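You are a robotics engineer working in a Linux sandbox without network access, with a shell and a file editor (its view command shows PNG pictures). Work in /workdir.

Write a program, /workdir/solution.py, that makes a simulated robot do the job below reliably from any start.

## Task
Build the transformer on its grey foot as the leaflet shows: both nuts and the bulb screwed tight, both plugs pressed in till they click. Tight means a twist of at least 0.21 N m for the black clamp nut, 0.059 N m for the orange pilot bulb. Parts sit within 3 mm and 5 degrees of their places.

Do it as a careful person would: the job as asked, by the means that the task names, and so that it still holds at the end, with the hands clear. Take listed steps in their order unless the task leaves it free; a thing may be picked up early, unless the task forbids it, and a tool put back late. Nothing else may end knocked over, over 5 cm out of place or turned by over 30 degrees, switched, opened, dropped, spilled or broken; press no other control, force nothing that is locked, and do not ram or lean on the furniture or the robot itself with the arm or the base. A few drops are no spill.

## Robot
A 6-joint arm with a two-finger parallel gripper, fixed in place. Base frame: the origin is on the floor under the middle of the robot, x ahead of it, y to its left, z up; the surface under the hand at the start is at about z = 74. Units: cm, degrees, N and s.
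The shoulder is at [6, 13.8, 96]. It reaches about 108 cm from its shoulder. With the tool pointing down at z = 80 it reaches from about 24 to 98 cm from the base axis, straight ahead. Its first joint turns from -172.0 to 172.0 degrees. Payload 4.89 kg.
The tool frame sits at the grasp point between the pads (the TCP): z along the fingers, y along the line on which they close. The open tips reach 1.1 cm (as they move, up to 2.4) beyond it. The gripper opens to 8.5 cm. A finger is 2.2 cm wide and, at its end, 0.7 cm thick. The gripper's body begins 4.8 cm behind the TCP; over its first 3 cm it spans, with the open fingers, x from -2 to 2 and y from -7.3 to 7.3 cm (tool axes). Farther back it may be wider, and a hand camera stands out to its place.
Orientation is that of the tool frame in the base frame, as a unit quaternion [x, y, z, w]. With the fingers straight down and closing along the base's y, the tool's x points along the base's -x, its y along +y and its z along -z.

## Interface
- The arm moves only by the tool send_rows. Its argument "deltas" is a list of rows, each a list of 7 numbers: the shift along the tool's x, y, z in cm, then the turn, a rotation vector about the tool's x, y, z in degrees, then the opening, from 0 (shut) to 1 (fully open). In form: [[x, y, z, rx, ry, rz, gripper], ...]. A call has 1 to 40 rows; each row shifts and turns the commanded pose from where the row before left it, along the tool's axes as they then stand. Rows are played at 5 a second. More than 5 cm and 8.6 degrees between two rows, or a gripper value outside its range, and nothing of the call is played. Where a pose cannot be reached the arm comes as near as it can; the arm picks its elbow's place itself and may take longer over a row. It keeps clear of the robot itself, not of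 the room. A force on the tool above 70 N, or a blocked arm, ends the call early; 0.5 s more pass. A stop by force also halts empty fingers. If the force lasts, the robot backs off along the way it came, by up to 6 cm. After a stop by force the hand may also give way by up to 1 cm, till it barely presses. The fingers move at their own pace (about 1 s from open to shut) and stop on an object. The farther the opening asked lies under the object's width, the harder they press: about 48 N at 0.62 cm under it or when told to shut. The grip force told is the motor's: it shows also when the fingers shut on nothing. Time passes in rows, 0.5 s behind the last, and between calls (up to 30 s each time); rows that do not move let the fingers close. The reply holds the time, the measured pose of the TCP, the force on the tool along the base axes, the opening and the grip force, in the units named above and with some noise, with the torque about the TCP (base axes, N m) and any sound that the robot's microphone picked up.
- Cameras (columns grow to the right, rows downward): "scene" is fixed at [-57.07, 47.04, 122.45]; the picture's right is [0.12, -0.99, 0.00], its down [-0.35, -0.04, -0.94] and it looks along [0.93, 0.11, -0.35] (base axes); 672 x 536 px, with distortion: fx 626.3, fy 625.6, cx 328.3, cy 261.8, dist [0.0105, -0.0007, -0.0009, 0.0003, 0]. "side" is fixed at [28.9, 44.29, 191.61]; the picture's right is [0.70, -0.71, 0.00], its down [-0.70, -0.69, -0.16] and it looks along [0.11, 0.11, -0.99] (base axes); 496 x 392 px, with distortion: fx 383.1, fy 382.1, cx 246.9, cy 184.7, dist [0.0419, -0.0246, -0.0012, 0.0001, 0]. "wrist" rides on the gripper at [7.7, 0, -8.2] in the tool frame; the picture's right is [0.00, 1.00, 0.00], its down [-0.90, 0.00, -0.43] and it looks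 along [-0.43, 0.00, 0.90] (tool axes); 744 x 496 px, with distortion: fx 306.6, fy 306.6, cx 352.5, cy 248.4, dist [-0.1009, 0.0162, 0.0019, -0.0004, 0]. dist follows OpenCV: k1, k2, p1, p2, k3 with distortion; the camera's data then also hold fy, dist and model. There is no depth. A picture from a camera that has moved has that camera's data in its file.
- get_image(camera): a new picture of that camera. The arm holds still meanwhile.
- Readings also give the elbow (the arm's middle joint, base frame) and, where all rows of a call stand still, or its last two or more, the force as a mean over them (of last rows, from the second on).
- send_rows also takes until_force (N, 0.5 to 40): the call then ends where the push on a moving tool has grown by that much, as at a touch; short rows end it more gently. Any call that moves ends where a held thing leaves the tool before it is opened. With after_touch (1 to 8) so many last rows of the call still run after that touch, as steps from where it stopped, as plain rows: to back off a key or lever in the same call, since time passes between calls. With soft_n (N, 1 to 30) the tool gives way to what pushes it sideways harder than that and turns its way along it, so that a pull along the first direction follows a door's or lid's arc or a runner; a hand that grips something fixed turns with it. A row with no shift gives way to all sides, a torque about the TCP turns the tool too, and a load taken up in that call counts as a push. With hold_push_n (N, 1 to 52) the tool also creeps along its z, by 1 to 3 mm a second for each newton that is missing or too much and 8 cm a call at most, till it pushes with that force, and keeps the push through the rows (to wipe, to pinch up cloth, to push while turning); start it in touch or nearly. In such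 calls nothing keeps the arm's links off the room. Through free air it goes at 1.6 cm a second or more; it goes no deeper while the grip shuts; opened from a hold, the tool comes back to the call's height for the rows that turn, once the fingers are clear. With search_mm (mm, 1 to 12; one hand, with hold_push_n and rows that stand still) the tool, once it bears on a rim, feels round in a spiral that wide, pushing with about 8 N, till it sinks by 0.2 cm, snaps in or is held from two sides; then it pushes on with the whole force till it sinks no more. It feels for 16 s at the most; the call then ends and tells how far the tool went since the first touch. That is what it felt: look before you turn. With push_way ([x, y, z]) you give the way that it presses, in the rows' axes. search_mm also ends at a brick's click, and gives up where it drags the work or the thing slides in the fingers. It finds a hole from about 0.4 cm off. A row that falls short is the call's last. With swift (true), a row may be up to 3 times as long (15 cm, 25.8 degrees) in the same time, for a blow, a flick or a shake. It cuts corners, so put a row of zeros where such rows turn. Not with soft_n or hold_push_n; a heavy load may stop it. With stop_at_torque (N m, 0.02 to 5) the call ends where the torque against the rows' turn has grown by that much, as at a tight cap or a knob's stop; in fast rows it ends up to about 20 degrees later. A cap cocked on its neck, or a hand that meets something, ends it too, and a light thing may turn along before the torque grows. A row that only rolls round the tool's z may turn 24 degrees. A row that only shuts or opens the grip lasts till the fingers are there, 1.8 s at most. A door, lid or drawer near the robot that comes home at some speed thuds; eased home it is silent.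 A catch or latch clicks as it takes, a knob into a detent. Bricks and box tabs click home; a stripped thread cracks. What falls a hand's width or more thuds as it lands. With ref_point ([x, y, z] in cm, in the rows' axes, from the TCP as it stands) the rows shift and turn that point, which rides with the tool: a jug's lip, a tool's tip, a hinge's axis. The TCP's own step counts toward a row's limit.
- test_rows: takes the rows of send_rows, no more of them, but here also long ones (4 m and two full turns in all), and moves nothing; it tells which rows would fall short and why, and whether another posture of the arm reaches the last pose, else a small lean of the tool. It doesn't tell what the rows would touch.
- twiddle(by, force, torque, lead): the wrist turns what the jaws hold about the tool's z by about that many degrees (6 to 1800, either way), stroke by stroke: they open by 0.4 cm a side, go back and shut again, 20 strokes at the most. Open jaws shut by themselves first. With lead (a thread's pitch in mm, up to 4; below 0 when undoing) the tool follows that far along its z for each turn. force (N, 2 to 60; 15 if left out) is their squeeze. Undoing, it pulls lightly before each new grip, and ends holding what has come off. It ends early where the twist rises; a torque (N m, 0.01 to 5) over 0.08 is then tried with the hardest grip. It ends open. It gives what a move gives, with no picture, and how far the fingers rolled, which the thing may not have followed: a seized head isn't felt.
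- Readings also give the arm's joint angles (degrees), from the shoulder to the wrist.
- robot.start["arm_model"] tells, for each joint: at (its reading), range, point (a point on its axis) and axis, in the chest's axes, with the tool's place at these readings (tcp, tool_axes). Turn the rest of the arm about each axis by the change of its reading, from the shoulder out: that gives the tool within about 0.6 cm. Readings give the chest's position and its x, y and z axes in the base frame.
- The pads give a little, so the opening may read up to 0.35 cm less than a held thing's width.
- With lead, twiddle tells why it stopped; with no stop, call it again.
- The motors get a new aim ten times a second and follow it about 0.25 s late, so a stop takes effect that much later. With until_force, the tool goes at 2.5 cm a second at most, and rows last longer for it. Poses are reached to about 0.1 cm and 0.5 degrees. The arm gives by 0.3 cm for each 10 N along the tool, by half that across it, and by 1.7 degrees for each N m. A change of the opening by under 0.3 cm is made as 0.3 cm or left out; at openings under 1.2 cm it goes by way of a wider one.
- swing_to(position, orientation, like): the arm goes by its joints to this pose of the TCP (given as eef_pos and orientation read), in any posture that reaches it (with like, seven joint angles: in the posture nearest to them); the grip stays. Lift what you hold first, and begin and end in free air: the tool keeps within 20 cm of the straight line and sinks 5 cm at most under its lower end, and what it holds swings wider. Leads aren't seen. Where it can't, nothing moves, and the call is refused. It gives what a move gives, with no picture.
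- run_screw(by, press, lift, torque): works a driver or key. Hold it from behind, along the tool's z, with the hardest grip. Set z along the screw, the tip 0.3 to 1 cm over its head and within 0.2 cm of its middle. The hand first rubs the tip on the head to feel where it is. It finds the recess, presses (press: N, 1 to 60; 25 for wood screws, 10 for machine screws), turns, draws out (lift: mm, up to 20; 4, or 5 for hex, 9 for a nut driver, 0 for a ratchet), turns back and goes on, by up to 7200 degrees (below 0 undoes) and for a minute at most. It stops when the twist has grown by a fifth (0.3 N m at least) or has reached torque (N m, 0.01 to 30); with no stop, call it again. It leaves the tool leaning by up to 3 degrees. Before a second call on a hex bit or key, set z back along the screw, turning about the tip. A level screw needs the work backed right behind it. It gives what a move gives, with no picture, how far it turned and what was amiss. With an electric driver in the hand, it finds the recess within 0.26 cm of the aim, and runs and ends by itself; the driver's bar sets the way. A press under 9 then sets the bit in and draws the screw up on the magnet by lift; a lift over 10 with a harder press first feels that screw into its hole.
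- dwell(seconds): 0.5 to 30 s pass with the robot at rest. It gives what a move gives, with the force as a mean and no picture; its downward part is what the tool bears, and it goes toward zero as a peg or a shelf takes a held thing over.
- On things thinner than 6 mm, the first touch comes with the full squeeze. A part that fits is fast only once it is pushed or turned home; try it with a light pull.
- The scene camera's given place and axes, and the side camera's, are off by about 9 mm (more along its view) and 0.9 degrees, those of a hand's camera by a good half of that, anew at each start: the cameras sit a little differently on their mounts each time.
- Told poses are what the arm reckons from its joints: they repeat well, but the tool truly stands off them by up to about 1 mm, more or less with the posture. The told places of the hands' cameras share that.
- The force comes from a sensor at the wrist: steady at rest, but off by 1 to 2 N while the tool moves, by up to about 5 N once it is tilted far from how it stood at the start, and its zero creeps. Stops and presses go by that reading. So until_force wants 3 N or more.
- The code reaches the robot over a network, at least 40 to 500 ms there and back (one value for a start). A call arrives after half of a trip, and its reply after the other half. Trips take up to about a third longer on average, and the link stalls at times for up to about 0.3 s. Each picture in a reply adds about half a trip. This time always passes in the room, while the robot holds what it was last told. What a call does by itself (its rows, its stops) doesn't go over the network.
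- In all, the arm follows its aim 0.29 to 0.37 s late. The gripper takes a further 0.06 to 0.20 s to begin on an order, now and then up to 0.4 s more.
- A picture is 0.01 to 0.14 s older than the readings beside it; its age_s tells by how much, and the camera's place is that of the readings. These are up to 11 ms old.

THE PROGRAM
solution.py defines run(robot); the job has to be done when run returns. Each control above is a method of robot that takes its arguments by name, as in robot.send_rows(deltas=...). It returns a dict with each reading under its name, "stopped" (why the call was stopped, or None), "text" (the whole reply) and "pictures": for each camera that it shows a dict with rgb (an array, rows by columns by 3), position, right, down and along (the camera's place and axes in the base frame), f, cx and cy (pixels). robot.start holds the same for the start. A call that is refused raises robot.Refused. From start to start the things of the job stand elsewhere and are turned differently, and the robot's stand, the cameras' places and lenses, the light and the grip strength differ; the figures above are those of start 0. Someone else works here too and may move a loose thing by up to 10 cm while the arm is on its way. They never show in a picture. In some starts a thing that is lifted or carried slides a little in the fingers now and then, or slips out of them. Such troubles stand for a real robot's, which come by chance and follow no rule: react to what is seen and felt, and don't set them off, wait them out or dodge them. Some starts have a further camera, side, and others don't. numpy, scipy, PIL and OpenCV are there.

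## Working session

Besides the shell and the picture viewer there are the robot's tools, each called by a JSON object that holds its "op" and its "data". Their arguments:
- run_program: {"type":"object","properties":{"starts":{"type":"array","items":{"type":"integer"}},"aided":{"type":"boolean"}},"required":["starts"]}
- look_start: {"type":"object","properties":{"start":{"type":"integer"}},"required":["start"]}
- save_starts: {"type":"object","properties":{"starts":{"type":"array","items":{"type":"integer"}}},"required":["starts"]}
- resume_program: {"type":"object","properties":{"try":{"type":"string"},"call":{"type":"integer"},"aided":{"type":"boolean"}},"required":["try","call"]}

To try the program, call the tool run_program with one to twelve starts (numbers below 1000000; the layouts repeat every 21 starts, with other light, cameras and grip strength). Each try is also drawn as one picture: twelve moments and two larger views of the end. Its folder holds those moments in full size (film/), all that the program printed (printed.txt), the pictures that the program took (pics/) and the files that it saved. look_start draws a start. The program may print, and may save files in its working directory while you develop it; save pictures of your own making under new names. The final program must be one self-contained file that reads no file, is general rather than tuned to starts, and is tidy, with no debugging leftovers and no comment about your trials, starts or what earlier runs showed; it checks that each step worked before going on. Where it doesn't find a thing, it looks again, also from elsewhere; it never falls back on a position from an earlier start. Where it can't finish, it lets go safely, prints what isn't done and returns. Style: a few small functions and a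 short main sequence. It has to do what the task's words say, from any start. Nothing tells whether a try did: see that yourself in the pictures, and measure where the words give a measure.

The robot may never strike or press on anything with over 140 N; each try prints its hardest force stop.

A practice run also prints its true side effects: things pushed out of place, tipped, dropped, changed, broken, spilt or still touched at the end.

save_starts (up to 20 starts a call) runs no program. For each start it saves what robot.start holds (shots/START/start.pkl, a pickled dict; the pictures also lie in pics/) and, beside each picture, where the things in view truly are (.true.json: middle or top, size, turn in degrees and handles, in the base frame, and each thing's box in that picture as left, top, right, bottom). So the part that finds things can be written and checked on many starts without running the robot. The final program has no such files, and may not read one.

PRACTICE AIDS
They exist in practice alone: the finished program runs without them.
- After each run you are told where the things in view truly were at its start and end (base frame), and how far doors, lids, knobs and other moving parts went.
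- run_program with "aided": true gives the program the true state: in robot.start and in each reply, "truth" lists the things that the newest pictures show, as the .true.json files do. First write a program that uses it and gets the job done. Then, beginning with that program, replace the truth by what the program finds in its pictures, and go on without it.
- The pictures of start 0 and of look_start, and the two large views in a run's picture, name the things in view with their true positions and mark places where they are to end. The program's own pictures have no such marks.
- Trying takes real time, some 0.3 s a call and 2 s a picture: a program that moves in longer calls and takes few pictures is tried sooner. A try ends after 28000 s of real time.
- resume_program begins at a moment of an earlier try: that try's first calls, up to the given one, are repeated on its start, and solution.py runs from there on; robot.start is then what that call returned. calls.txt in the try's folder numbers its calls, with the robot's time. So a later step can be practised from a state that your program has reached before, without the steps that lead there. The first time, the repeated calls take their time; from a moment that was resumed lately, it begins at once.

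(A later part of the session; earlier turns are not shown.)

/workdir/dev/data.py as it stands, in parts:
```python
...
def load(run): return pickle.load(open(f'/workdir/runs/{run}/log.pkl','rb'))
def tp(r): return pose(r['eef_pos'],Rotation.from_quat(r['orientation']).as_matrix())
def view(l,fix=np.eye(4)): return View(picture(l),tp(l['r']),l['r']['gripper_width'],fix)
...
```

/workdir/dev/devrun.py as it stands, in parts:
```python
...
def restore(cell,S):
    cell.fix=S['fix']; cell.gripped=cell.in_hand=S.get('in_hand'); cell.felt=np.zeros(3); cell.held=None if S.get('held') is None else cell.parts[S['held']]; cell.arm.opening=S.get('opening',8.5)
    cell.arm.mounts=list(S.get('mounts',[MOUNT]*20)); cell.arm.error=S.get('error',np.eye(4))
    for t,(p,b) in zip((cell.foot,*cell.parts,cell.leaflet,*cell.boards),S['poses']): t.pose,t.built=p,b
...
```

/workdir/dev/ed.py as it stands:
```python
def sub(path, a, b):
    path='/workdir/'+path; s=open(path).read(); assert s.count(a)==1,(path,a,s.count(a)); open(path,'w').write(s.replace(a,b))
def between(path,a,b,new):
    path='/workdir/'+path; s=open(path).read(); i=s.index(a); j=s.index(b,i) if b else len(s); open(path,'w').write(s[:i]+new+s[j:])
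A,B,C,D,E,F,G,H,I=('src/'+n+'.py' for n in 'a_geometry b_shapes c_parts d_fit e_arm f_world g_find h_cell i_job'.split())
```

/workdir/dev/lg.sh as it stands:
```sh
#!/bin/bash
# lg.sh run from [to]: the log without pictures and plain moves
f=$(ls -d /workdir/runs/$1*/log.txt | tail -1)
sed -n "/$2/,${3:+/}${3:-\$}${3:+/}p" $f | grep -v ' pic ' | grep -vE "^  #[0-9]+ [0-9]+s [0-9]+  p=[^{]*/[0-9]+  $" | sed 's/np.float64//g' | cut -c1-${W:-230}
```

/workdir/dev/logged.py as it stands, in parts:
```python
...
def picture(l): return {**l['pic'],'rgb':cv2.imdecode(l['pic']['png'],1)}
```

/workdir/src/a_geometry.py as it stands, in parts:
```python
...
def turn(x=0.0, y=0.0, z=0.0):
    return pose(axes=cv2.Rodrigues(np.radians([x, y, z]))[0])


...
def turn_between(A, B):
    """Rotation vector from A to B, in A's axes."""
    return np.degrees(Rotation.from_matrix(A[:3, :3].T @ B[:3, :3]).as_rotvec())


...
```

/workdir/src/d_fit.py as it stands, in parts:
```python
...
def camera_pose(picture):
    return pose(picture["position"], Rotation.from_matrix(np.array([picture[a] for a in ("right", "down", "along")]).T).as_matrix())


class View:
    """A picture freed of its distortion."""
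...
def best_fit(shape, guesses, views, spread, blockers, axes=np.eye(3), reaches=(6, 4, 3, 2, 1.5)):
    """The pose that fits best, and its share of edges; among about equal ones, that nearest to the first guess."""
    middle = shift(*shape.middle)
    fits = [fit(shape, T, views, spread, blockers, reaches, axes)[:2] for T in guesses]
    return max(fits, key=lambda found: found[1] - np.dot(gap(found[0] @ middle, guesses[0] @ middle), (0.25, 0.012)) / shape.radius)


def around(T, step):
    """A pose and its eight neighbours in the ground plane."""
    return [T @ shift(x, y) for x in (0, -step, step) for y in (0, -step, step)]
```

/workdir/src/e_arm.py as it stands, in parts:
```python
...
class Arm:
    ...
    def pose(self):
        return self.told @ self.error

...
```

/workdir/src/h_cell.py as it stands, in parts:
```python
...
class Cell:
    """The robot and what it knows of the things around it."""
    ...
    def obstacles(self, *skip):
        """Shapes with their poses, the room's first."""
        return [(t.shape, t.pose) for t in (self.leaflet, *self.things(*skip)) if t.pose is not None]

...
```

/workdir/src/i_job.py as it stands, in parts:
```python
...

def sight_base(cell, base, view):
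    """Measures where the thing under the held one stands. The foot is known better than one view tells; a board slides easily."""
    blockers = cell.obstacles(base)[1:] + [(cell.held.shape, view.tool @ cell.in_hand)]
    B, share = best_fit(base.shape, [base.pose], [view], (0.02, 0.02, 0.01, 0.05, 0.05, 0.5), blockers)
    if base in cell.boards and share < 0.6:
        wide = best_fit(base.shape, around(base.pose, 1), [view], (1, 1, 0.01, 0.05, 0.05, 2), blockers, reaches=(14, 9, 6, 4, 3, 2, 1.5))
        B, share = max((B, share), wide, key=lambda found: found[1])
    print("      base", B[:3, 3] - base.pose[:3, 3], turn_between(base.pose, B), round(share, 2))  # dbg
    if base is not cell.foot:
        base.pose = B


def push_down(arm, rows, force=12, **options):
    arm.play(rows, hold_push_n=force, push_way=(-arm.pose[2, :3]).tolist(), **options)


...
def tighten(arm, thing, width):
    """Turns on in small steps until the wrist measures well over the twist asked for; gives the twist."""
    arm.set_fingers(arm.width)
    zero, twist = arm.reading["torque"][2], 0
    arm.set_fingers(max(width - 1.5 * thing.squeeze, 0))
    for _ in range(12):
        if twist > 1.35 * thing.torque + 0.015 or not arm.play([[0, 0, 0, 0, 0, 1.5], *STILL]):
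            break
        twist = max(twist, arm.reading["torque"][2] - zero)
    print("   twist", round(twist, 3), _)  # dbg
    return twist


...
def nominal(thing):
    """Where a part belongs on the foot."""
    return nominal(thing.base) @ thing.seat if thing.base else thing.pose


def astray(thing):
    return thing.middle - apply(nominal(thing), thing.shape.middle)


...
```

```bash
cd /workdir && python dev/sum.py 033; ls runs/033_start33 | head -20; git status 2>/dev/null | head -2; grep -n "block((-150, 150), (-200" src/f_world.py; cat solution.py
```

```text
033_start29: | park@32 BL5 SL57 f0.11 slid f-0.12 d1.0 s0.0 | core@83 L0 | blue@105 L0 (blue coil 1.18 [ 5.75 -1.09  0.02]) L0 | red@138 L0 slid f-0.05 | yoke@163 L27 | sadd@185 L11 low0.45 low0.52 | bar@207 L4 d0.5 s-0.1 | nut@230 L2 T0.4 | nut@268 L1 T0.34 | plug@307 L44 slid f-0.08 s0.0 off0.21 off0.16 | hold@354 BL2 L46 d0.5 s0.0 off0.24 off0.21 | bulb@416 L0 f-0.13 slid f-0.05 T0.1 | end@460 t=1785
033_start30: | park@32 SL21 slid f0.13 d0.9 s-0.2 | core@61 L0 | blue@83 L1 | red@105 L0 | yoke@127 L1 | sadd@149 L19 low0.42 low0.43 | bar@171 L1 | nut@193 L1 T0.31 | nut@231 L2 T0.49 | plug@271 BL1 L45 d0.9 s0.2 off0.14 | hold@322 L39 d0.5 s0.4 r0.3 slid f0.06 d0.8 s-0.0 off0.29 off0.17 | bulb@378 L0 low0.37 f-0.08 low0.4 d0.5 s-0.2 T0.13 | end@420 t=1681
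033_start33: | park@32 BL6 SL53 f0. | core@79 L0 | blue@101 L0 | red@123 L7 | yoke@145 L2 | sadd@167 L0 low0.58 low0.64 off0.17 | bar@200 L1 d0.6 s-0.0 | nut@223 L16 T0.37 | nut@261 L1 T0.23
      [! Trouble: the nut did not come tight.] T0.48 | plug@336 L68 s-0.1 off0.15 | hold@369 L45 d0.5 s0.5 r0.4 d0.5 s0.5 r0.3 d0.6 s0.5 r0.1 off0.16 | bulb@421 L15 low0.64 f-0.12 off0.22 T0.12 | end@461 t=1954
033_start35: | park@32 SL20 f0. | core@60 L0 | blue@82 L10 | red@104 L0 | yoke@126 L11 | sadd@148 L1 low0.54 low0.6 | bar@170 L4 d1.0 s-0.0 | nut@193 L1 T0.35 | nut@236 L7 T0.31 | plug@274 L51 d0.5 s0.0 | hold@307 L54 d0.7 s-0.0 | bulb@340 L0 f-0.09 slid f0.03 T0.11 | end@386 t=1494
033_start36: | park@32 SL57 (bulb 0.58 [-8.31 -4.16  0.  ]) W0.74 W0.65 SL60 slid f-0.06 low0.51 | core@71 (core 0.29 [ 0.09 -0.2  -0.02]) L0 d1.8 s0.1 | blue@98 L0 | red@120 L0 | yoke@142 L1 | sadd@164 L14 low0.53 low0.53 | bar@186 L5 d0.5 s-0.0 | nut@209 L8 T0.3 | nut@254 L1 T0.32 | plug@292 L52 | hold@324 L46 | bulb@356 L0 slid f0.24 T0.11 off0.20 | end@408 t=1509
033_start37: | park@32 SL50 f0.04 | core@60 L0 | blue@82 L0 | red@104 BL38 L0 | yoke@143 L1 off0.15 | sadd@165 L2 low0.59 off0.16 | bar@187 L1 | nut@209 L13 T0.37 | nut@248 L38 T0.35 | plug@286 L46 d0.5 s0.3 r0.0 | hold@321 BL15 L52 s-0.1 | bulb@371 L7 low0.62 f-0.02 T0.1 | end@411 t=1639
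033_start39: | park@32 SL50 f0.01 | core@60 L0 | blue@82 BL22 L0 | red@121 L8 (red coil 1.05 [-6.94 -2.11 -0.63]) L0 | yoke@154 L1 | sadd@176 L1 slid | bar@198 L2 | nut@220 L1 T0.42 | nut@258 L1 T0.32 | plug@296 L45 d0.3 s-0.1 | hold@329 BL0 L44 d0.5 s0.4 r0.0 off0.22 | bulb@381 L0 f-0.06 T0.11 off0.20 | end@435 t=1697
033_start41: | park@32 BL19 (bulb 1.04 [ 0.69 -1.13 -0.12]) SL56 slid f0.01 low0.57 | core@79 L0 | blue@101 L0 | red@123 L0 | yoke@145 L7 slid | sadd@167 L1
      [! Trouble: the arm stopped on its way: stopped in row 4: the held thing left the tool; the commanded] (saddle 1.18 [7.08 5.54 1.02]) L3 | bar@217 L2 | nut@239 L9 T0.24
      [! Trouble: the nut did not come tight.] T0.53 | nut@314 L2 T0.45 | plug@352 BL9 L45 d0.5 s-0.1 | hold@402 L38 d0.3 s0.1 | bulb@436 L0 f-0.09 T0.12 | end@477 t=1695
033_start49: | park@32 BL6 SL61 slid f-0.35 | core@79 L0 | blue@101 L0 | red@123 L1
      [! Trouble: the red coil does not come along.] (red coil 1.02 [ 0.37  1.92 -0.08]) L7 | yoke@168 L1 | sadd@190 L3 low0.57 | bar@212 L4 d0.5 s-0.1 | nut@235 L31 T0.38 | nut@273 L1 T0.33 | plug@311 L44 slid f-0.31 d0.6 s0.5 r0.5 d0.7 s0.4 r0.4 slid f-0.43 d0.8 s0.7
      [! Trouble: the plug does not go in.] L50 d0.8 s0.8 d0.8 s0.0 off0.16 off0.17 | hold@416 BL1 L46 d0.4 s-0.0 off0.22 off0.21 | bulb@477 L0 f-0.02 low0.58 T0.12 | end@518 t=1921
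calls.txt
film
film.png
log.pkl
log.txt
pics
printed.txt
solution.py
7:         block((-150, 150), (-200, -66), (-3, -1))]
import sys; sys.path.insert(0,'/workdir/dev')
from devrun import run
```

```bash
cd /workdir && for s in 33 41; do echo "--- $s"; grep -n -B24 -A4 "did not come tight" runs/033_start$s/log.txt | grep -v ' pic ' | cut -c1-330; done
```

```text
--- 33
386-  #285 800s 12  p=56.43 58.57 94.54 F=0.8 -0.9 0.6 M=0.15 0.10 0.01 w=4.08/0  
388-  #287 802s 3  p=56.37 58.59 92.61 F=1.0 -0.6 0.6 M=0.08 0.12 0.01 w=4.08/0  
389-  #288 805s 3 until_force=8 p=56.38 58.63 90.61 F=0.7 -1.2 0.6 M=0.15 0.09 0.01 w=4.08/0  
390-  #289 871s twiddle by=1080 force=20 torque=0.28350000000000003 lead=1.2 p=56.41 58.61 90.32 F=0.6 -0.9 0.7 M=0.12 0.06 0.01 w=4.49/0  {'fingers rolled': 1020.0, 'strokes': 7}
391-  #290 934s twiddle by=1080 force=20 torque=0.28350000000000003 lead=1.2 p=56.41 58.57 90.13 F=0.7 -0.9 0.5 M=0.14 0.10 0.01 w=4.49/0  {'fingers rolled': 900.0, 'strokes': 6}
392-  #291 971s twiddle by=1080 force=20 torque=0.28350000000000003 lead=1.2 p=56.41 58.59 90.09 F=0.7 -0.8 0.2 M=0.10 0.09 0.00 w=4.44/0 the twist at the wrist rose to the torque asked for {'fingers rolled': 235.0, 'strokes': 4}
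393-  #292 972s 2  p=56.40 58.59 90.09 F=0.7 -0.9 0.2 M=0.10 0.11 0.00 w=4.44/0  
394-  #293 974s 2  p=56.40 58.59 90.09 F=0.7 -0.9 0.4 M=0.35 0.38 -0.15 w=2.96/43  
395-  #294 975s 2  p=56.40 58.59 90.09 F=1.0 -1.1 0.3 M=0.02 0.02 0.20 w=2.96/43  
396-  #295 977s 2  p=56.40 58.59 90.09 F=0.5 -0.6 0.2 M=0.20 0.19 0.19 w=2.96/43  
397-  #296 978s 2  p=56.40 58.58 90.08 F=0.7 -0.7 0.8 M=0.14 0.14 0.18 w=2.92/43  
398-  #297 980s 2  p=56.40 58.58 90.08 F=0.5 -1.2 0.6 M=-0.06 -0.13 0.05 w=2.92/43  
399-  #298 981s 2  p=56.39 58.58 90.08 F=0.4 -1.1 0.8 M=0.33 0.24 0.01 w=2.87/42  
400-  #299 982s 2  p=56.39 58.56 90.07 F=0.4 -0.8 0.3 M=-0.04 -0.10 0.01 w=2.87/43  
401-  #300 984s 2  p=56.39 58.56 90.07 F=0.1 -1.0 0.6 M=0.06 -0.04 -0.05 w=2.84/43  
402-  #301 985s 2  p=56.39 58.56 90.07 F=0.2 -1.1 0.6 M=0.16 0.05 -0.05 w=2.81/43  
403-  #302 986s 2  p=56.39 58.56 90.07 F=1.4 -1.2 0.5 M=0.28 0.29 0.11 w=2.81/43  
404-  #303 988s 2  p=56.39 58.57 90.07 F=0.9 -1.3 0.8 M=0.40 0.26 0.16 w=2.81/42  
405-  #304 989s 2  p=56.39 58.57 90.07 F=0.1 -2.4 1.0 M=0.11 -0.12 0.17 w=2.75/43  
406-  #305 991s 2  p=56.39 58.57 90.07 F=0.4 -2.1 1.5 M=0.02 -0.05 0.23 w=2.75/43  
407-   twist 0.23 11
408-  #306 992s 2  p=56.39 58.57 90.07 F=0.5 -1.1 0.7 M=0.14 0.08 0.00 w=4.08/0  
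409-  #307 994s 5  p=56.42 58.57 95.07 F=0.2 -1.3 0.6 M=0.15 0.03 0.00 w=4.08/0  
410:! Trouble: the nut did not come tight.
411-  #308 996s 2  p=56.42 58.57 95.06 F=0.2 -1.2 0.1 M=0.16 0.05 0.00 w=4.08/0  
412-  #309 998s 5  p=56.40 58.57 100.12 F=0.7 -1.4 0.7 M=0.13 0.07 0.00 w=4.08/0  
413-  #310 999s 3 until_force=25 p=56.41 58.47 101.07 F=0.8 -1.1 0.2 M=0.14 0.11 -0.01 w=4.08/0  
414-  #311 1001s 2 until_force=10 p=56.41 58.48 101.06 F=0.6 -0.8 0.1 M=0.12 0.06 0.00 w=4.08/0  
--- 41
354-  #263 544s 12  p=51.63 -40.36 94.70 F=0.4 0.1 -0.7 M=-0.02 0.08 0.00 w=4.12/0  
356-  #265 546s 3  p=51.65 -40.29 92.63 F=0.5 -0.2 -0.9 M=-0.01 0.05 0.03 w=4.12/0  
357-  #266 548s 3 until_force=8 p=51.67 -40.28 90.70 F=0.3 0.1 -0.8 M=-0.01 0.05 0.02 w=4.12/0  
358-  #267 615s twiddle by=1080 force=20 torque=0.28350000000000003 lead=1.2 p=51.58 -40.29 90.32 F=0.7 -0.0 -0.7 M=0.01 0.11 0.01 w=4.49/0  {'fingers rolled': 1080.0, 'strokes': 7}
359-  #268 678s twiddle by=1080 force=20 torque=0.28350000000000003 lead=1.2 p=51.59 -40.28 90.17 F=0.9 -0.1 -1.0 M=0.03 0.15 0.00 w=4.49/0  {'fingers rolled': 900.0, 'strokes': 6}
360-  #269 713s twiddle by=1080 force=20 torque=0.28350000000000003 lead=1.2 p=51.57 -40.26 90.22 F=0.6 -0.0 -1.5 M=0.01 0.14 0.00 w=4.49/0 the twist at the wrist rose to the torque asked for {'fingers rolled': 181.0, 'strokes': 4}
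361-  #270 715s 2  p=51.57 -40.26 90.22 F=0.7 -0.0 -1.5 M=0.02 0.12 0.01 w=4.49/0  
362-  #271 716s 2  p=51.57 -40.26 90.22 F=0.7 0.0 -1.2 M=0.29 -0.06 -0.09 w=2.92/42  
363-  #272 718s 2  p=51.58 -40.26 90.22 F=0.3 -0.7 -1.0 M=0.12 0.05 0.11 w=2.92/42  
364-  #273 719s 2  p=51.58 -40.26 90.22 F=1.4 -0.9 -1.1 M=0.19 0.07 0.07 w=2.89/42  
365-  #274 720s 2  p=51.58 -40.27 90.23 F=0.9 -0.5 -0.9 M=0.09 0.08 0.07 w=2.89/42  
366-  #275 722s 2  p=51.58 -40.26 90.23 F=0.3 0.4 -0.2 M=0.11 0.01 0.01 w=2.83/42  
367-  #276 723s 2  p=51.59 -40.27 90.23 F=0.7 0.5 -0.4 M=0.09 0.05 0.12 w=2.79/42  
368-  #277 724s 2  p=51.60 -40.27 90.23 F=0.1 0.0 -1.0 M=-0.05 0.01 0.20 w=2.79/42  
369-  #278 725s 2  p=51.60 -40.27 90.23 F=-0.5 0.6 -0.3 M=0.12 -0.21 0.10 w=2.79/41  
370-  #279 727s 2  p=51.60 -40.28 90.23 F=-0.6 0.0 -0.3 M=0.23 -0.06 0.12 w=2.76/42  
371-  #280 728s 2  p=51.60 -40.28 90.23 F=1.4 -0.7 -1.3 M=-0.26 0.29 0.25 w=2.76/42  
372-  #281 729s 2  p=51.60 -40.27 90.23 F=-0.9 -1.3 -1.1 M=0.23 -0.03 0.19 w=2.76/42  
373-  #282 730s 2  p=51.60 -40.27 90.23 F=-0.1 -0.1 0.6 M=0.30 -0.05 0.18 w=2.76/42  
374-  #283 732s 2  p=51.60 -40.27 90.22 F=-0.8 -0.7 0.6 M=0.37 -0.17 0.21 w=2.76/42  
375-   twist 0.24 11
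376-  #284 733s 2  p=51.60 -40.27 90.23 F=1.0 -1.6 -0.8 M=0.22 0.16 0.01 w=4.08/0  
377-  #285 735s 5  p=51.58 -40.28 95.23 F=0.6 0.1 -1.3 M=0.02 0.11 0.00 w=4.08/0  
378:! Trouble: the nut did not come tight.
379-  #286 736s 2  p=51.58 -40.28 95.23 F=0.7 -0.2 -1.6 M=0.01 0.10 0.00 w=4.08/0  
380-  #287 738s 5  p=51.53 -40.31 100.24 F=0.6 -0.1 -0.3 M=0.08 0.12 0.01 w=4.08/0  
381-  #288 740s 3 until_force=25 p=51.55 -40.33 101.28 F=0.5 -0.3 -1.4 M=0.04 0.09 0.00 w=4.08/0  
382-  #289 741s 2 until_force=10 p=51.55 -40.33 101.27 F=0.5 -0.1 -1.6 M=0.01 0.09 0.01 w=4.08/0  
```

```bash
cd /workdir && for n in yoke saddle; do echo == $n; for d in runs/03[123]*; do echo -n "$(basename $d | cut -c1-3,10-) "; grep "^sits $n" $d/log.txt | sed 's/sits [a-z]* //' | tr '\n' '|' | cut -c1-150; echo; done; done | awk 'NF>1'; python - <<'E'
import json,glob
f=sorted(glob.glob('/workdir/shots/*/pics/*.true.json'))[0]
print(open(f).read()[:500])
E
```

```text
== yoke
03125 [-0.02  0.03 -0.08] [ 0.18 -0.6  -0.45] 0.85|
03131 [ 0.05  0.06 -0.02] [ 0.06  0.38 -0.84] 0.9|
03145 [ 0.04  0.06 -0.05] [ 0.4   0.15 -0.37] 0.85|
03147 [-0.03  0.01 -0.08] [ 0.1   0.05 -0.03] 0.9|
03155 [-0.09  0.05 -0.04] [-0.31  0.24 -0.47] 0.94|
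03163 [ 0.05  0.03 -0.04] [ 1.9  -0.12  0.68] 0.9|
03180 [ 0.05 -0.05 -0.07] [ 0.22 -0.44 -0.32] 0.92|
03222 [-0.01 -0.1  -0.07] [-0.81 -0.1   0.02] 0.92|
03227 [-0.04  0.04 -0.09] [1.53 0.05 0.49] 0.93|
03231 [-0.07  0.05 -0.04] [ 1.46  0.06 -0.  ] 0.93|
03240 [0.05 0.05 0.05] [-0.18 -0.04  0.39] 0.91|
03244 [-0.01  0.01 -0.01] [ 0.98 -0.17 -0.02] 0.84|
03263 [ 0.04  0.05 -0.1 ] [1.8  0.2  0.11] 0.89|
03280 [-0.04 -0.13 -0.09] [ 0.79 -0.67 -0.25] 0.87|
03329 [ 0.01  0.09 -0.06] [-0.68  0.08  0.38] 0.69|
03330 [ 0.   -0.03 -0.06] [ 0.7  -0.32  0.64] 0.86|
03333 [ 0.    0.09 -0.01] [-1.1   0.48 -0.11] 0.91|
03335 [-0.    0.   -0.01] [-0.63  0.11  0.03] 0.94|
03336 [-0.02 -0.02 -0.06] [-1.35 -0.37  0.09] 0.81|
03337 [-0.07  0.13 -0.09] [ 0.88 -0.21 -0.05] 0.91|
03339 [-0.1   0.01 -0.08] [ 0.16  0.51 -0.43] 0.93|
03341 [-0.03  0.01 -0.04] [-0.41 -0.03 -0.14] 0.86|
03349 [ 0.02  0.05 -0.08] [ 0.55 -0.77 -0.18] 0.91|
== saddle
03125 [-0.01  0.07 -0.05] [ 0.15  0.6  -0.48] 0.87|
03131 [-0.03  0.04  0.04] [ 0.34  0.25 -0.88] 0.85|
03145 [ 0.09 -0.01  0.01] [-2.35  0.28 -0.38] 0.93|
03147 [-0.14 -0.05  0.05] [-0.28  0.39 -0.49] 0.8|
03155 [-0.12  0.02  0.01] [-0.08 -0.06 -0.83] 0.89|
03163 [ 0.04 -0.01  0.06] [-1.55 -0.96  0.71] 0.91|
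03180 [ 0.09 -0.08 -0.05] [-0.69 -0.84 -0.03] 0.84|
03222 [-0.04 -0.13 -0.03] [ 1.31  0.22 -0.16] 0.91|
03227 [ 0.02  0.08 -0.03] [0.78 0.38 0.79] 0.81|
03231 [-0.04  0.02  0.04] [1.73 0.13 0.19] 0.91|
03240 [ 0.05  0.08 -0.01] [-0.35  0.31  0.28] 0.88|
03244 [-0.07  0.09 -0.03] [0.64 0.47 0.41] 0.8|
03263 [-0.06  0.07 -0.01] [ 1.25 -0.37  0.06] 0.87|
03280 [-0.09 -0.17 -0.09] [-0.16 -0.6  -0.01] 0.78|[-0.11  0.02 -0.07] [ 0.09 -0.49  0.  ] 0.78|
03329 [0.06 0.1  0.  ] [0.66 1.27 0.69] 0.85|
03330 [-0.02 -0.04 -0.01] [0.73 0.14 1.2 ] 0.86|
03333 [0.01 0.17 0.03] [-2.84  0.57 -0.24] 0.93|[ 0.04 -0.02 -0.04] [-0.12  0.38  0.18] 0.81|
03335 [-0.02  0.04 -0.02] [-0.45  0.26 -0.33] 0.89|
03336 [-0.13  0.02 -0.03] [-0.77  0.45  0.37] 0.75|
03337 [-0.11  0.11 -0.07] [ 0.17  0.14 -0.15] 0.93|
03339 [-0.12  0.05 -0.11] [ 0.16  1.28 -0.57] 0.86|
03341 [-0.03 -0.01 -0.11] [ 0.3  -1.09 -0.1 ] 0.88|
03349 [ 0.04  0.11 -0.03] [ 0.21 -0.54  0.11] 0.83|
{"time_s": 0.0, "things": [{"name": "transformer foot", "centre": [42.7, 56.8, 81.3], "size": [22.0, 13.0, 14.6], "yaw": -53.0, "tilt": 0, "foot_top_z": [74.0, 88.6], "box": [282, 227, 426, 337]}, {"name": "iron core", "centre": [23.5, 50.5, 77.9], "size": [9.0, 2.0, 7.8], "yaw": 16.0, "tilt": 0, "foot_top_z": [74.0, 81.8], "box": [370, 311, 399, 389]}, {"name": "blue coil", "centre": [19.1, 61.0, 77.5], "size": [4.6, 8.4, 5.2], "yaw": -131.0, "tilt": 0, "foot_top_z": [74.9, 80.1], "box": [275, 
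```

```bash
cd /workdir && W=200 dev/lg.sh 033_start49 "== red" "== yoke" | head -24; sed -n '/== red/,/does not come/p' runs/033_start49/log.txt | tail -7 | cut -c1-220; W=200 dev/lg.sh 033_start49 "== plug" "== holder" | head -70
```

```text
== red coil 123 t=387
locate red coil 1.05 [-0.01  0.09  0.05]
take red coil shift [0.05 0.53] [0.84 0.88] lean 1.0 grasp [-0.    0.    4.85] [0. 1. 0.] [ 0.  0. -1.] 6.2 core
  #132 292s 3 until_force=8 p=67.10 50.82 79.78 F=-0.5 0.1 -0.1 M=0.06 -0.07 0.00 w=6.16/0  
  #134 296s 3 until_force=16 p=67.17 50.83 82.39 F=-0.5 0.3 -0.8 M=-0.04 -0.07 -0.01 w=0.0/27 stopped in row 3: the held thing left the tool 
! Trouble: the red coil does not come along.
  #137 301s 3 until_force=25 p=67.14 50.81 88.40 F=-0.3 0.2 -0.4 M=-0.03 -0.04 -0.01 w=0.0/30  
  #138 302s 2 until_force=10 p=67.14 50.81 88.39 F=-0.3 0.3 -0.6 M=-0.04 -0.05 -0.01 w=0.0/30  
  #143 312s 10  p=46.92 63.98 97.95 F=0.0 0.2 1.1 M=0.03 0.00 0.01 w=0.0/29 q3=30.3/30.3  
follow foot 0.75 [0.03 0.02]
locate red coil 1.02 [ 0.37  1.92 -0.08]
take red coil shift [0.03 0.1 ] [0.87 0.9 ] lean 7.0 grasp [-0.19  0.    5.24] [0. 1. 0.] [ 0.13  0.   -0.99] 6.2 core
  #155 338s 3 until_force=8 p=67.22 52.73 79.99 F=-0.2 0.1 0.2 M=0.00 -0.04 0.01 w=6.2/0  
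  #157 342s 3 until_force=16 p=67.21 52.73 82.46 F=-0.1 -0.1 -3.2 M=0.05 -0.03 -0.01 w=4.48/41  
   held [-0.02  0.06 -0.  ] [0.07 0.11 0.08] 0.95
      base [-0.04 -0.02 -0.  ] [-0.01 -0.01 -0.09] 0.76
   held [ 0.01  0.   -0.  ] [-0.02  0.07 -0.04] 0.94
      base [-0.02 -0.   -0.  ] [-0.   -0.   -0.04] 0.77
  #163 356s 30 until_force=7 p=41.33 62.14 82.93 F=-0.6 0.0 -2.1 M=-0.01 -0.08 -0.03 w=4.48/40 stopped in row 30: touch 
down to -0.02
   fits [(0.8), (0.79)]
sits red coil [ 0.02 -0.03 -0.09] [-0.12 -1.09 -1.  ] 0.8
== yoke 168 t=457
  #130 pic 47 red coil
take red coil shift [0.05 0.53] [0.84 0.88] lean 1.0 grasp [-0.    0.    4.85] [0. 1. 0.] [ 0.  0. -1.] 6.2 core
  #131 289s 3  p=67.11 50.82 82.72 F=0.0 0.7 -0.4 M=-0.13 -0.01 0.00 w=6.16/0  
  #132 292s 3 until_force=8 p=67.10 50.82 79.78 F=-0.5 0.1 -0.1 M=0.06 -0.07 0.00 w=6.16/0  
  #133 294s 2  p=67.10 50.80 79.75 F=-0.3 0.0 0.3 M=-0.05 0.03 0.01 w=4.48/40  
  #134 296s 3 until_force=16 p=67.17 50.83 82.39 F=-0.5 0.3 -0.8 M=-0.04 -0.07 -0.01 w=0.0/27 stopped in row 3: the held thing left the tool 
! Trouble: the red coil does not come along.
== plug 311 t=1061
locate plug 1.11 [ 0.02  0.08 -0.06]
take plug shift [0.01 1.11] [0.87 0.9 ] lean 44.0 grasp [0.   1.83 2.73] [1. 0. 0.] [ 0.   -0.71 -0.71] 5.2 blue coil
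  #320 942s 3 until_force=8 p=57.77 39.60 76.67 F=0.4 0.6 2.1 M=0.07 -0.14 0.05 w=5.16/0  
  #322 946s 3 until_force=16 p=57.77 39.59 79.16 F=0.2 0.2 0.9 M=0.06 -0.07 0.01 w=3.6/41  
   slid? 0.54 0.76
   held [-0.2   0.04  0.48] [-0.07  4.98  0.06] 0.76
      base [-0.02 -0.    0.01] [-0.   -0.   -0.08] 0.88
  #326 958s 20 until_force=4 p=48.72 54.61 83.42 F=-0.9 0.5 2.7 M=0.02 -0.31 -0.01 w=3.6/40 stopped in row 16: touch 
   felt [ 0.03 -0.   -0.31]
   held [-0.    0.03  0.  ] [-0.03  0.21  0.02] 0.85
      base [-0.01 -0.01  0.01] [-0.01 -0.   -0.17] 0.91
  #331 964s 9 until_force=7 p=47.88 54.67 83.15 F=-0.4 -0.3 2.6 M=0.02 -0.31 0.03 w=3.6/41 stopped in row 6: touch 
down to 0.57
  #332 981s 3 hold_push_n=12 search_mm=3 p=48.02 54.30 83.05 F=0.2 -1.4 9.0 M=-0.03 -0.39 0.11 w=3.6/40  {'the tool went since the first touch': [0.16, -0.4, -0.07]}
searched to 0.49
  #333 985s 16 hold_push_n=12 ref_point=[1.444614008425411, -0.1860367519729067, 4.416472615058225] p=47.97 54.38 82.99 F=5.1 -0.6 14.0 M=0.11 -0.23 -0.05 w=3.6/40  
rocked to 0.46
   held [-0.03 -0.   -0.02] [ 0.   -0.07 -0.  ] 0.69
      base [ 0.   -0.02 -0.  ] [ 0.02 -0.   -1.94] 0.71
   held [-0.    0.01 -0.  ] [-0.01  0.01  0.01] 0.72
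      base [-0.   -0.03 -0.  ] [ 0.   -0.    0.13] 0.89
  #339 991s 9 until_force=7 p=47.83 54.41 83.28 F=-1.8 -0.8 1.4 M=0.08 -0.36 -0.13 w=3.6/41 stopped in row 5: touch 
down to 0.7
  #340 1009s 3 hold_push_n=12 search_mm=4 p=48.27 54.20 82.93 F=-0.6 -0.2 9.2 M=0.25 -0.38 -0.41 w=3.6/41  {'the tool went since the first touch': [0.33, -0.17, -0.15]}
searched to 0.38
  #341 1013s 16 hold_push_n=12 ref_point=[1.274945729149664, -0.012559054650026269, 4.563058761469762] p=48.24 54.12 82.94 F=6.9 5.4 12.7 M=0.35 -0.19 -0.61 w=3.6/40  
rocked to 0.4
   slid? 0.54 0.77
   held [-0.13 -0.02  0.4 ] [ 0.03  2.78 -0.03] 0.77
      base [ 0.01 -0.02 -0.01] [ 0.02 -0.01 -1.08] 0.91
  #345 1022s 21 until_force=4 p=48.92 54.09 83.07 F=-1.0 -0.8 2.4 M=0.09 -0.31 -0.12 w=3.6/41 stopped in row 18: touch 
   felt [-0.09 -0.   -0.43]
   held [-0.    0.02  0.  ] [-0.03  0.    0.02] 0.69
      base [-0.   -0.01 -0.  ] [-0.   -0.   -0.07] 0.91
  #350 1027s 9 until_force=7 p=48.03 54.21 83.08 F=-1.2 -0.4 2.6 M=0.07 -0.35 -0.10 w=3.6/41 stopped in row 5: touch 
down to 0.84
  #351 1045s 3 hold_push_n=12 search_mm=5 p=47.64 54.69 82.89 F=-0.7 -1.2 9.4 M=0.05 0.04 0.03 w=3.6/41  {'the tool went since the first touch': [-0.4, 0.48, -0.18]}
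searched to 0.67
! Trouble: the plug does not go in.
  #353 1049s 5 until_force=25 p=47.69 54.76 90.28 F=-1.3 -0.8 1.4 M=0.08 -0.31 -0.14 w=3.6/41  
  #354 1050s 2 until_force=10 p=47.69 54.75 90.26 F=-1.1 -0.9 1.4 M=0.08 -0.27 -0.14 w=3.6/41  
  #356 1059s 9 until_force=5 p=51.41 32.70 77.40 F=-1.5 -0.3 1.6 M=0.07 -0.23 -0.09 w=3.6/40 stopped in row 9: touch 
  #358 1065s dwell seconds=4 p=51.41 32.70 77.41 F=-1.3 -0.2 1.0 M=0.04 -0.28 -0.11 w=3.88/0  
  #363 1076s 10  p=46.93 63.93 97.97 F=-1.0 0.8 0.8 M=-0.05 -0.10 0.05 w=4.36/0 q3=29.4/29.4  
follow foot 0.72 [0.03 0.07]
follow board 0.9 [0.06 0.07]
locate plug 1.0 [ 0.28 -0.22  0.17]
take plug shift [0.02 2.27] [0.77 0.83] lean 50.0 grasp [ 0.   -1.83  2.73] [-1.  0.  0.] [ 0.    0.71 -0.71] 5.2 blue coil
  #385 1111s 3 until_force=8 p=52.42 32.24 76.77 F=-2.0 -0.7 0.9 M=0.07 -0.29 -0.19 w=5.16/0  
  #387 1114s 3 until_force=16 p=52.39 32.24 79.25 F=-1.7 -0.5 0.7 M=0.05 -0.26 -0.16 w=3.6/41  
   held [0.02 0.04 0.01] [-0.05 -0.09  0.03] 0.65
      base [ 0.   -0.01 -0.  ] [ 0.   -0.    0.31] 0.2
   held [-0.   -0.01 -0.  ] [ 0.01 -0.    0.  ] 0.69
      base [-0.01 -0.03  0.  ] [-0.01 -0.    0.77] 0.36
  #393 1126s 9 until_force=7 p=47.38 54.33 83.67 F=-1.1 0.0 1.9 M=0.03 -0.29 -0.01 w=3.6/41 stopped in row 5: touch 
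down to 0.85
  #394 1143s 3 hold_push_n=12 search_mm=3 p=47.41 54.61 83.64 F=-1.1 -0.6 9.1 M=0.15 -0.03 -0.04 w=3.6/40  {'the tool went since the first touch': [0.01, 0.27, -0.01]}
searched to 0.83
   held [-0.01  0.02 -0.  ] [-0.    0.02 -0.01] 0.72
      base [-0.   -0.01 -0.  ] [-0.   -0.    0.47] 0.23
   held [-0.   -0.02 -0.  ] [ 0.01 -0.    0.01] 0.72
      base [-0.   -0.01 -0.  ] [-0.01 -0.    0.4 ] 0.46
  #400 1150s 9 until_force=7 p=47.37 54.51 83.67 F=-0.6 -0.1 1.8 M=0.05 -0.23 -0.03 w=3.6/41 stopped in row 5: touch 
down to 0.83
  #401 1160s 3 hold_push_n=12 search_mm=4 p=47.65 54.83 82.76 F=-1.1 -0.6 9.2 M=0.05 -0.31 0.00 w=3.6/41 stopped in row 3: it sank and bears again, or is held from two sides {'the tool went since the 
searched to 0.01
   fits [(0.86), (0.58), (0.87)]
sits plug [ 0.09 -0.13  0.61] [ 2.01 -0.15  0.56] 0.87
  #411 1178s 6 until_force=5 p=45.62 55.00 84.30 F=-0.9 0.4 0.7 M=-0.04 -0.12 0.00 w=0.0/33 stopped in row 6: touch 
```

```bash
cd /workdir/dev && cat > t.py <<'E'
from ed import *
sub(I,"    for _ in range(12):\n        if twist >","    for _ in range(24):\n        if twist >")
between(I,"def sight_base(","def push_down(",'''def sight_base(cell, base, view):
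    """Measures where the thing under the held one stands: a board slides easily, and a coil turns a little round its leg."""
    blockers, spread = cell.obstacles(base)[1:] + [(cell.held.shape, view.tool @ cell.in_hand)], (0.02, 0.02, 0.01, 0.05, 0.05, 0.5)
    B, share = best_fit(base.shape, [base.pose], [view], spread, blockers)
    if share < 0.6:
        if base in cell.boards:
            wide = best_fit(base.shape, around(base.pose, 1), [view], (1, 1, 0.01, 0.05, 0.05, 2), blockers, reaches=(14, 9, 6, 4, 3, 2, 1.5))
        else:
            wide = best_fit(base.shape, [base.pose @ turn(z=angle) for angle in (0, -2, 2, -4, 4)], [view], spread, blockers)
        B, share = wide if wide[1] > share + 0.1 else (B, share)
    print("      base", B[:3, 3] - base.pose[:3, 3], turn_between(base.pose, B), round(share, 2))  # dbg
    base.pose = B


''')
sub(I,"            sight_base(cell, base, view)\n","            if base is not cell.foot:       # the foot is known better than one view tells\n                sight_base(cell, base, view)\n")
E
python t.py; cat > t.py <<'E'
from data import *
from devrun import restore
from i_job import *
D=load('033_start49'); cell=Cell(Fake)
for l in D['log']:
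    if l['cam']=='wrist' and 386<l['n']<400:
        S=l['state']; restore(cell,S)
        if not cell.held: continue
        mount_=inv(tp(l['r']))@camera_pose(l['pic']); err=mount_@inv(np.mean(S['mounts'][:20],axis=0))
        v=View(picture(l),tp(l['r'])@err,l['r']['gripper_width'],cell.fix)
        b=cell.parts[1]; print(l['n'],turn_between(nominal(b),b.pose)); sight_base(cell,b,v); print('  ->',turn_between(nominal(b),b.pose),astray(b))
E
OMP_NUM_THREADS=1 python t.py; cd ..; grep -h "      base" runs/03[123]*/log.txt | awk '{print $NF}' | sort -n | awk '{a[NR]=$1} END{print NR,a[1],a[5],a[10],a[20],a[40],a[int(NR/2)]}'
```

```text
389 [ 0.29  0.27 -3.37]
      base [0.01 0.01 0.  ] [-0.    0.    5.86] 0.75
  -> [0.3  0.25 2.49] [-0.01  0.08 -0.01]
391 [ 0.29  0.26 -3.06]
      base [ 0.   -0.    0.01] [-0.01 -0.    5.64] 0.76
  -> [0.3  0.24 2.58] [-0.02  0.07 -0.01]
396 [ 0.28  0.26 -2.28]
      base [ 0.02  0.02 -0.  ] [ 0.   -0.    5.09] 0.86
  -> [0.29 0.24 2.81] [-0.01  0.07 -0.01]
398 [ 0.28  0.26 -1.82]
      base [ 0.02  0.02 -0.  ] [ 0.01 -0.01  4.74] 0.85
  -> [0.3  0.23 2.93] [-0.01  0.06 -0.02]
594 0.2 0.32 0.36 0.44 0.55 0.77
```

```bash
cd /workdir; ls -d runs/*start11 runs/*start32; grep -h "found\|bulb" runs/030_start32/log.txt | grep -v pic | cut -c1-520 | head -30; cat runs/030_start32/printed.txt; ls shots | tr '\n' ' '
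```

```text
runs/008_start11
runs/030_start32
found foot [35.9 57.4 81.4]; core [ 6.9 45.1 78.9]; blue coil [-9.7 39.2 77.3]; red coil [63.5 63.8 77.6]; yoke [26.6 37.  75.1]; saddle [16.3 53.9 75.3]; bar [ 2.7 69.4 76.3]; nut [73.5 60.7 75.8]; nut [81.8 48.5 75.8]; plug [78.1 46.6 76.1]; holder [69.9 50.9 76. ]; bulb None; leaflet [39.7 80.8 87.4]; board [ 2.5 57.3 74.9]; board [68.7 58.4 75.3];
locate bulb 0.5 [ 3.58 -1.4   1.02]
locate bulb 0.67 [ 2.26 -0.01 -0.96]
locate bulb 0.55 [ 0.43 -0.72  0.58]
locate bulb 0.46 [ 1.26 -0.5   0.91]
locate bulb 0.51 [ 2.61  0.15 -1.67]
locate bulb 0.49 [ 0.03 -0.76  0.95]
locate bulb 0.64 [ 2.39  0.28 -1.  ]
locate bulb 0.4 [-0.07 -0.9   0.96]
! Trouble: the bulb is not to be found.
locate bulb 0.4 [ 1.03 -1.47 -0.07]
locate bulb 0.44 [ 0.05  0.12 -0.21]
! Trouble: there is no way to take the bulb.
! Trouble: the bulb is not to be found.
! Trouble: there is no way to take the bulb.
! Trouble: the yoke does not sit in its place.
! Trouble: the yoke does not sit in its place.
! Trouble: the saddle does not sit in its place.
! Trouble: the saddle does not sit in its place.
! Trouble: the saddle does not sit in its place.
! GAVE UP saddle

0 1 10 11 12 13 14 15 16 17 18 19 2 20 21 22 23 3 38 4 42 5 59 6 7 8 9 
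```

{"op": "look_start", "data": {"start": 11}}

```text
clock: 0.0
eef_pos: [-5.33, 51.9, 108.54]
orientation: [0.0, 1.0, 0.001, -0.001]
ft_force: [0.0, 0.0, 0.0]
torque: [0.0, 0.0, 0.0]
gripper_width: 8.53
grip_force: 0.1
joint angles: [87.7, 3.5, 0.0, 94.8, 98.4, 89.9, 87.6]
elbow: [5.4, 2.59, 138.39]
chest position: [0.01, -0.01, 96.01]
chest axes: [[1.0, -0.0002, 0.0], [0.0002, 1.0, 0.0], [0.0, 0.0, 1.0]]
pictures: runs/034_start11/pics/000_scene.png, runs/034_start11/pics/000_wrist.png, runs/034_start11/pics/000_side.png
```

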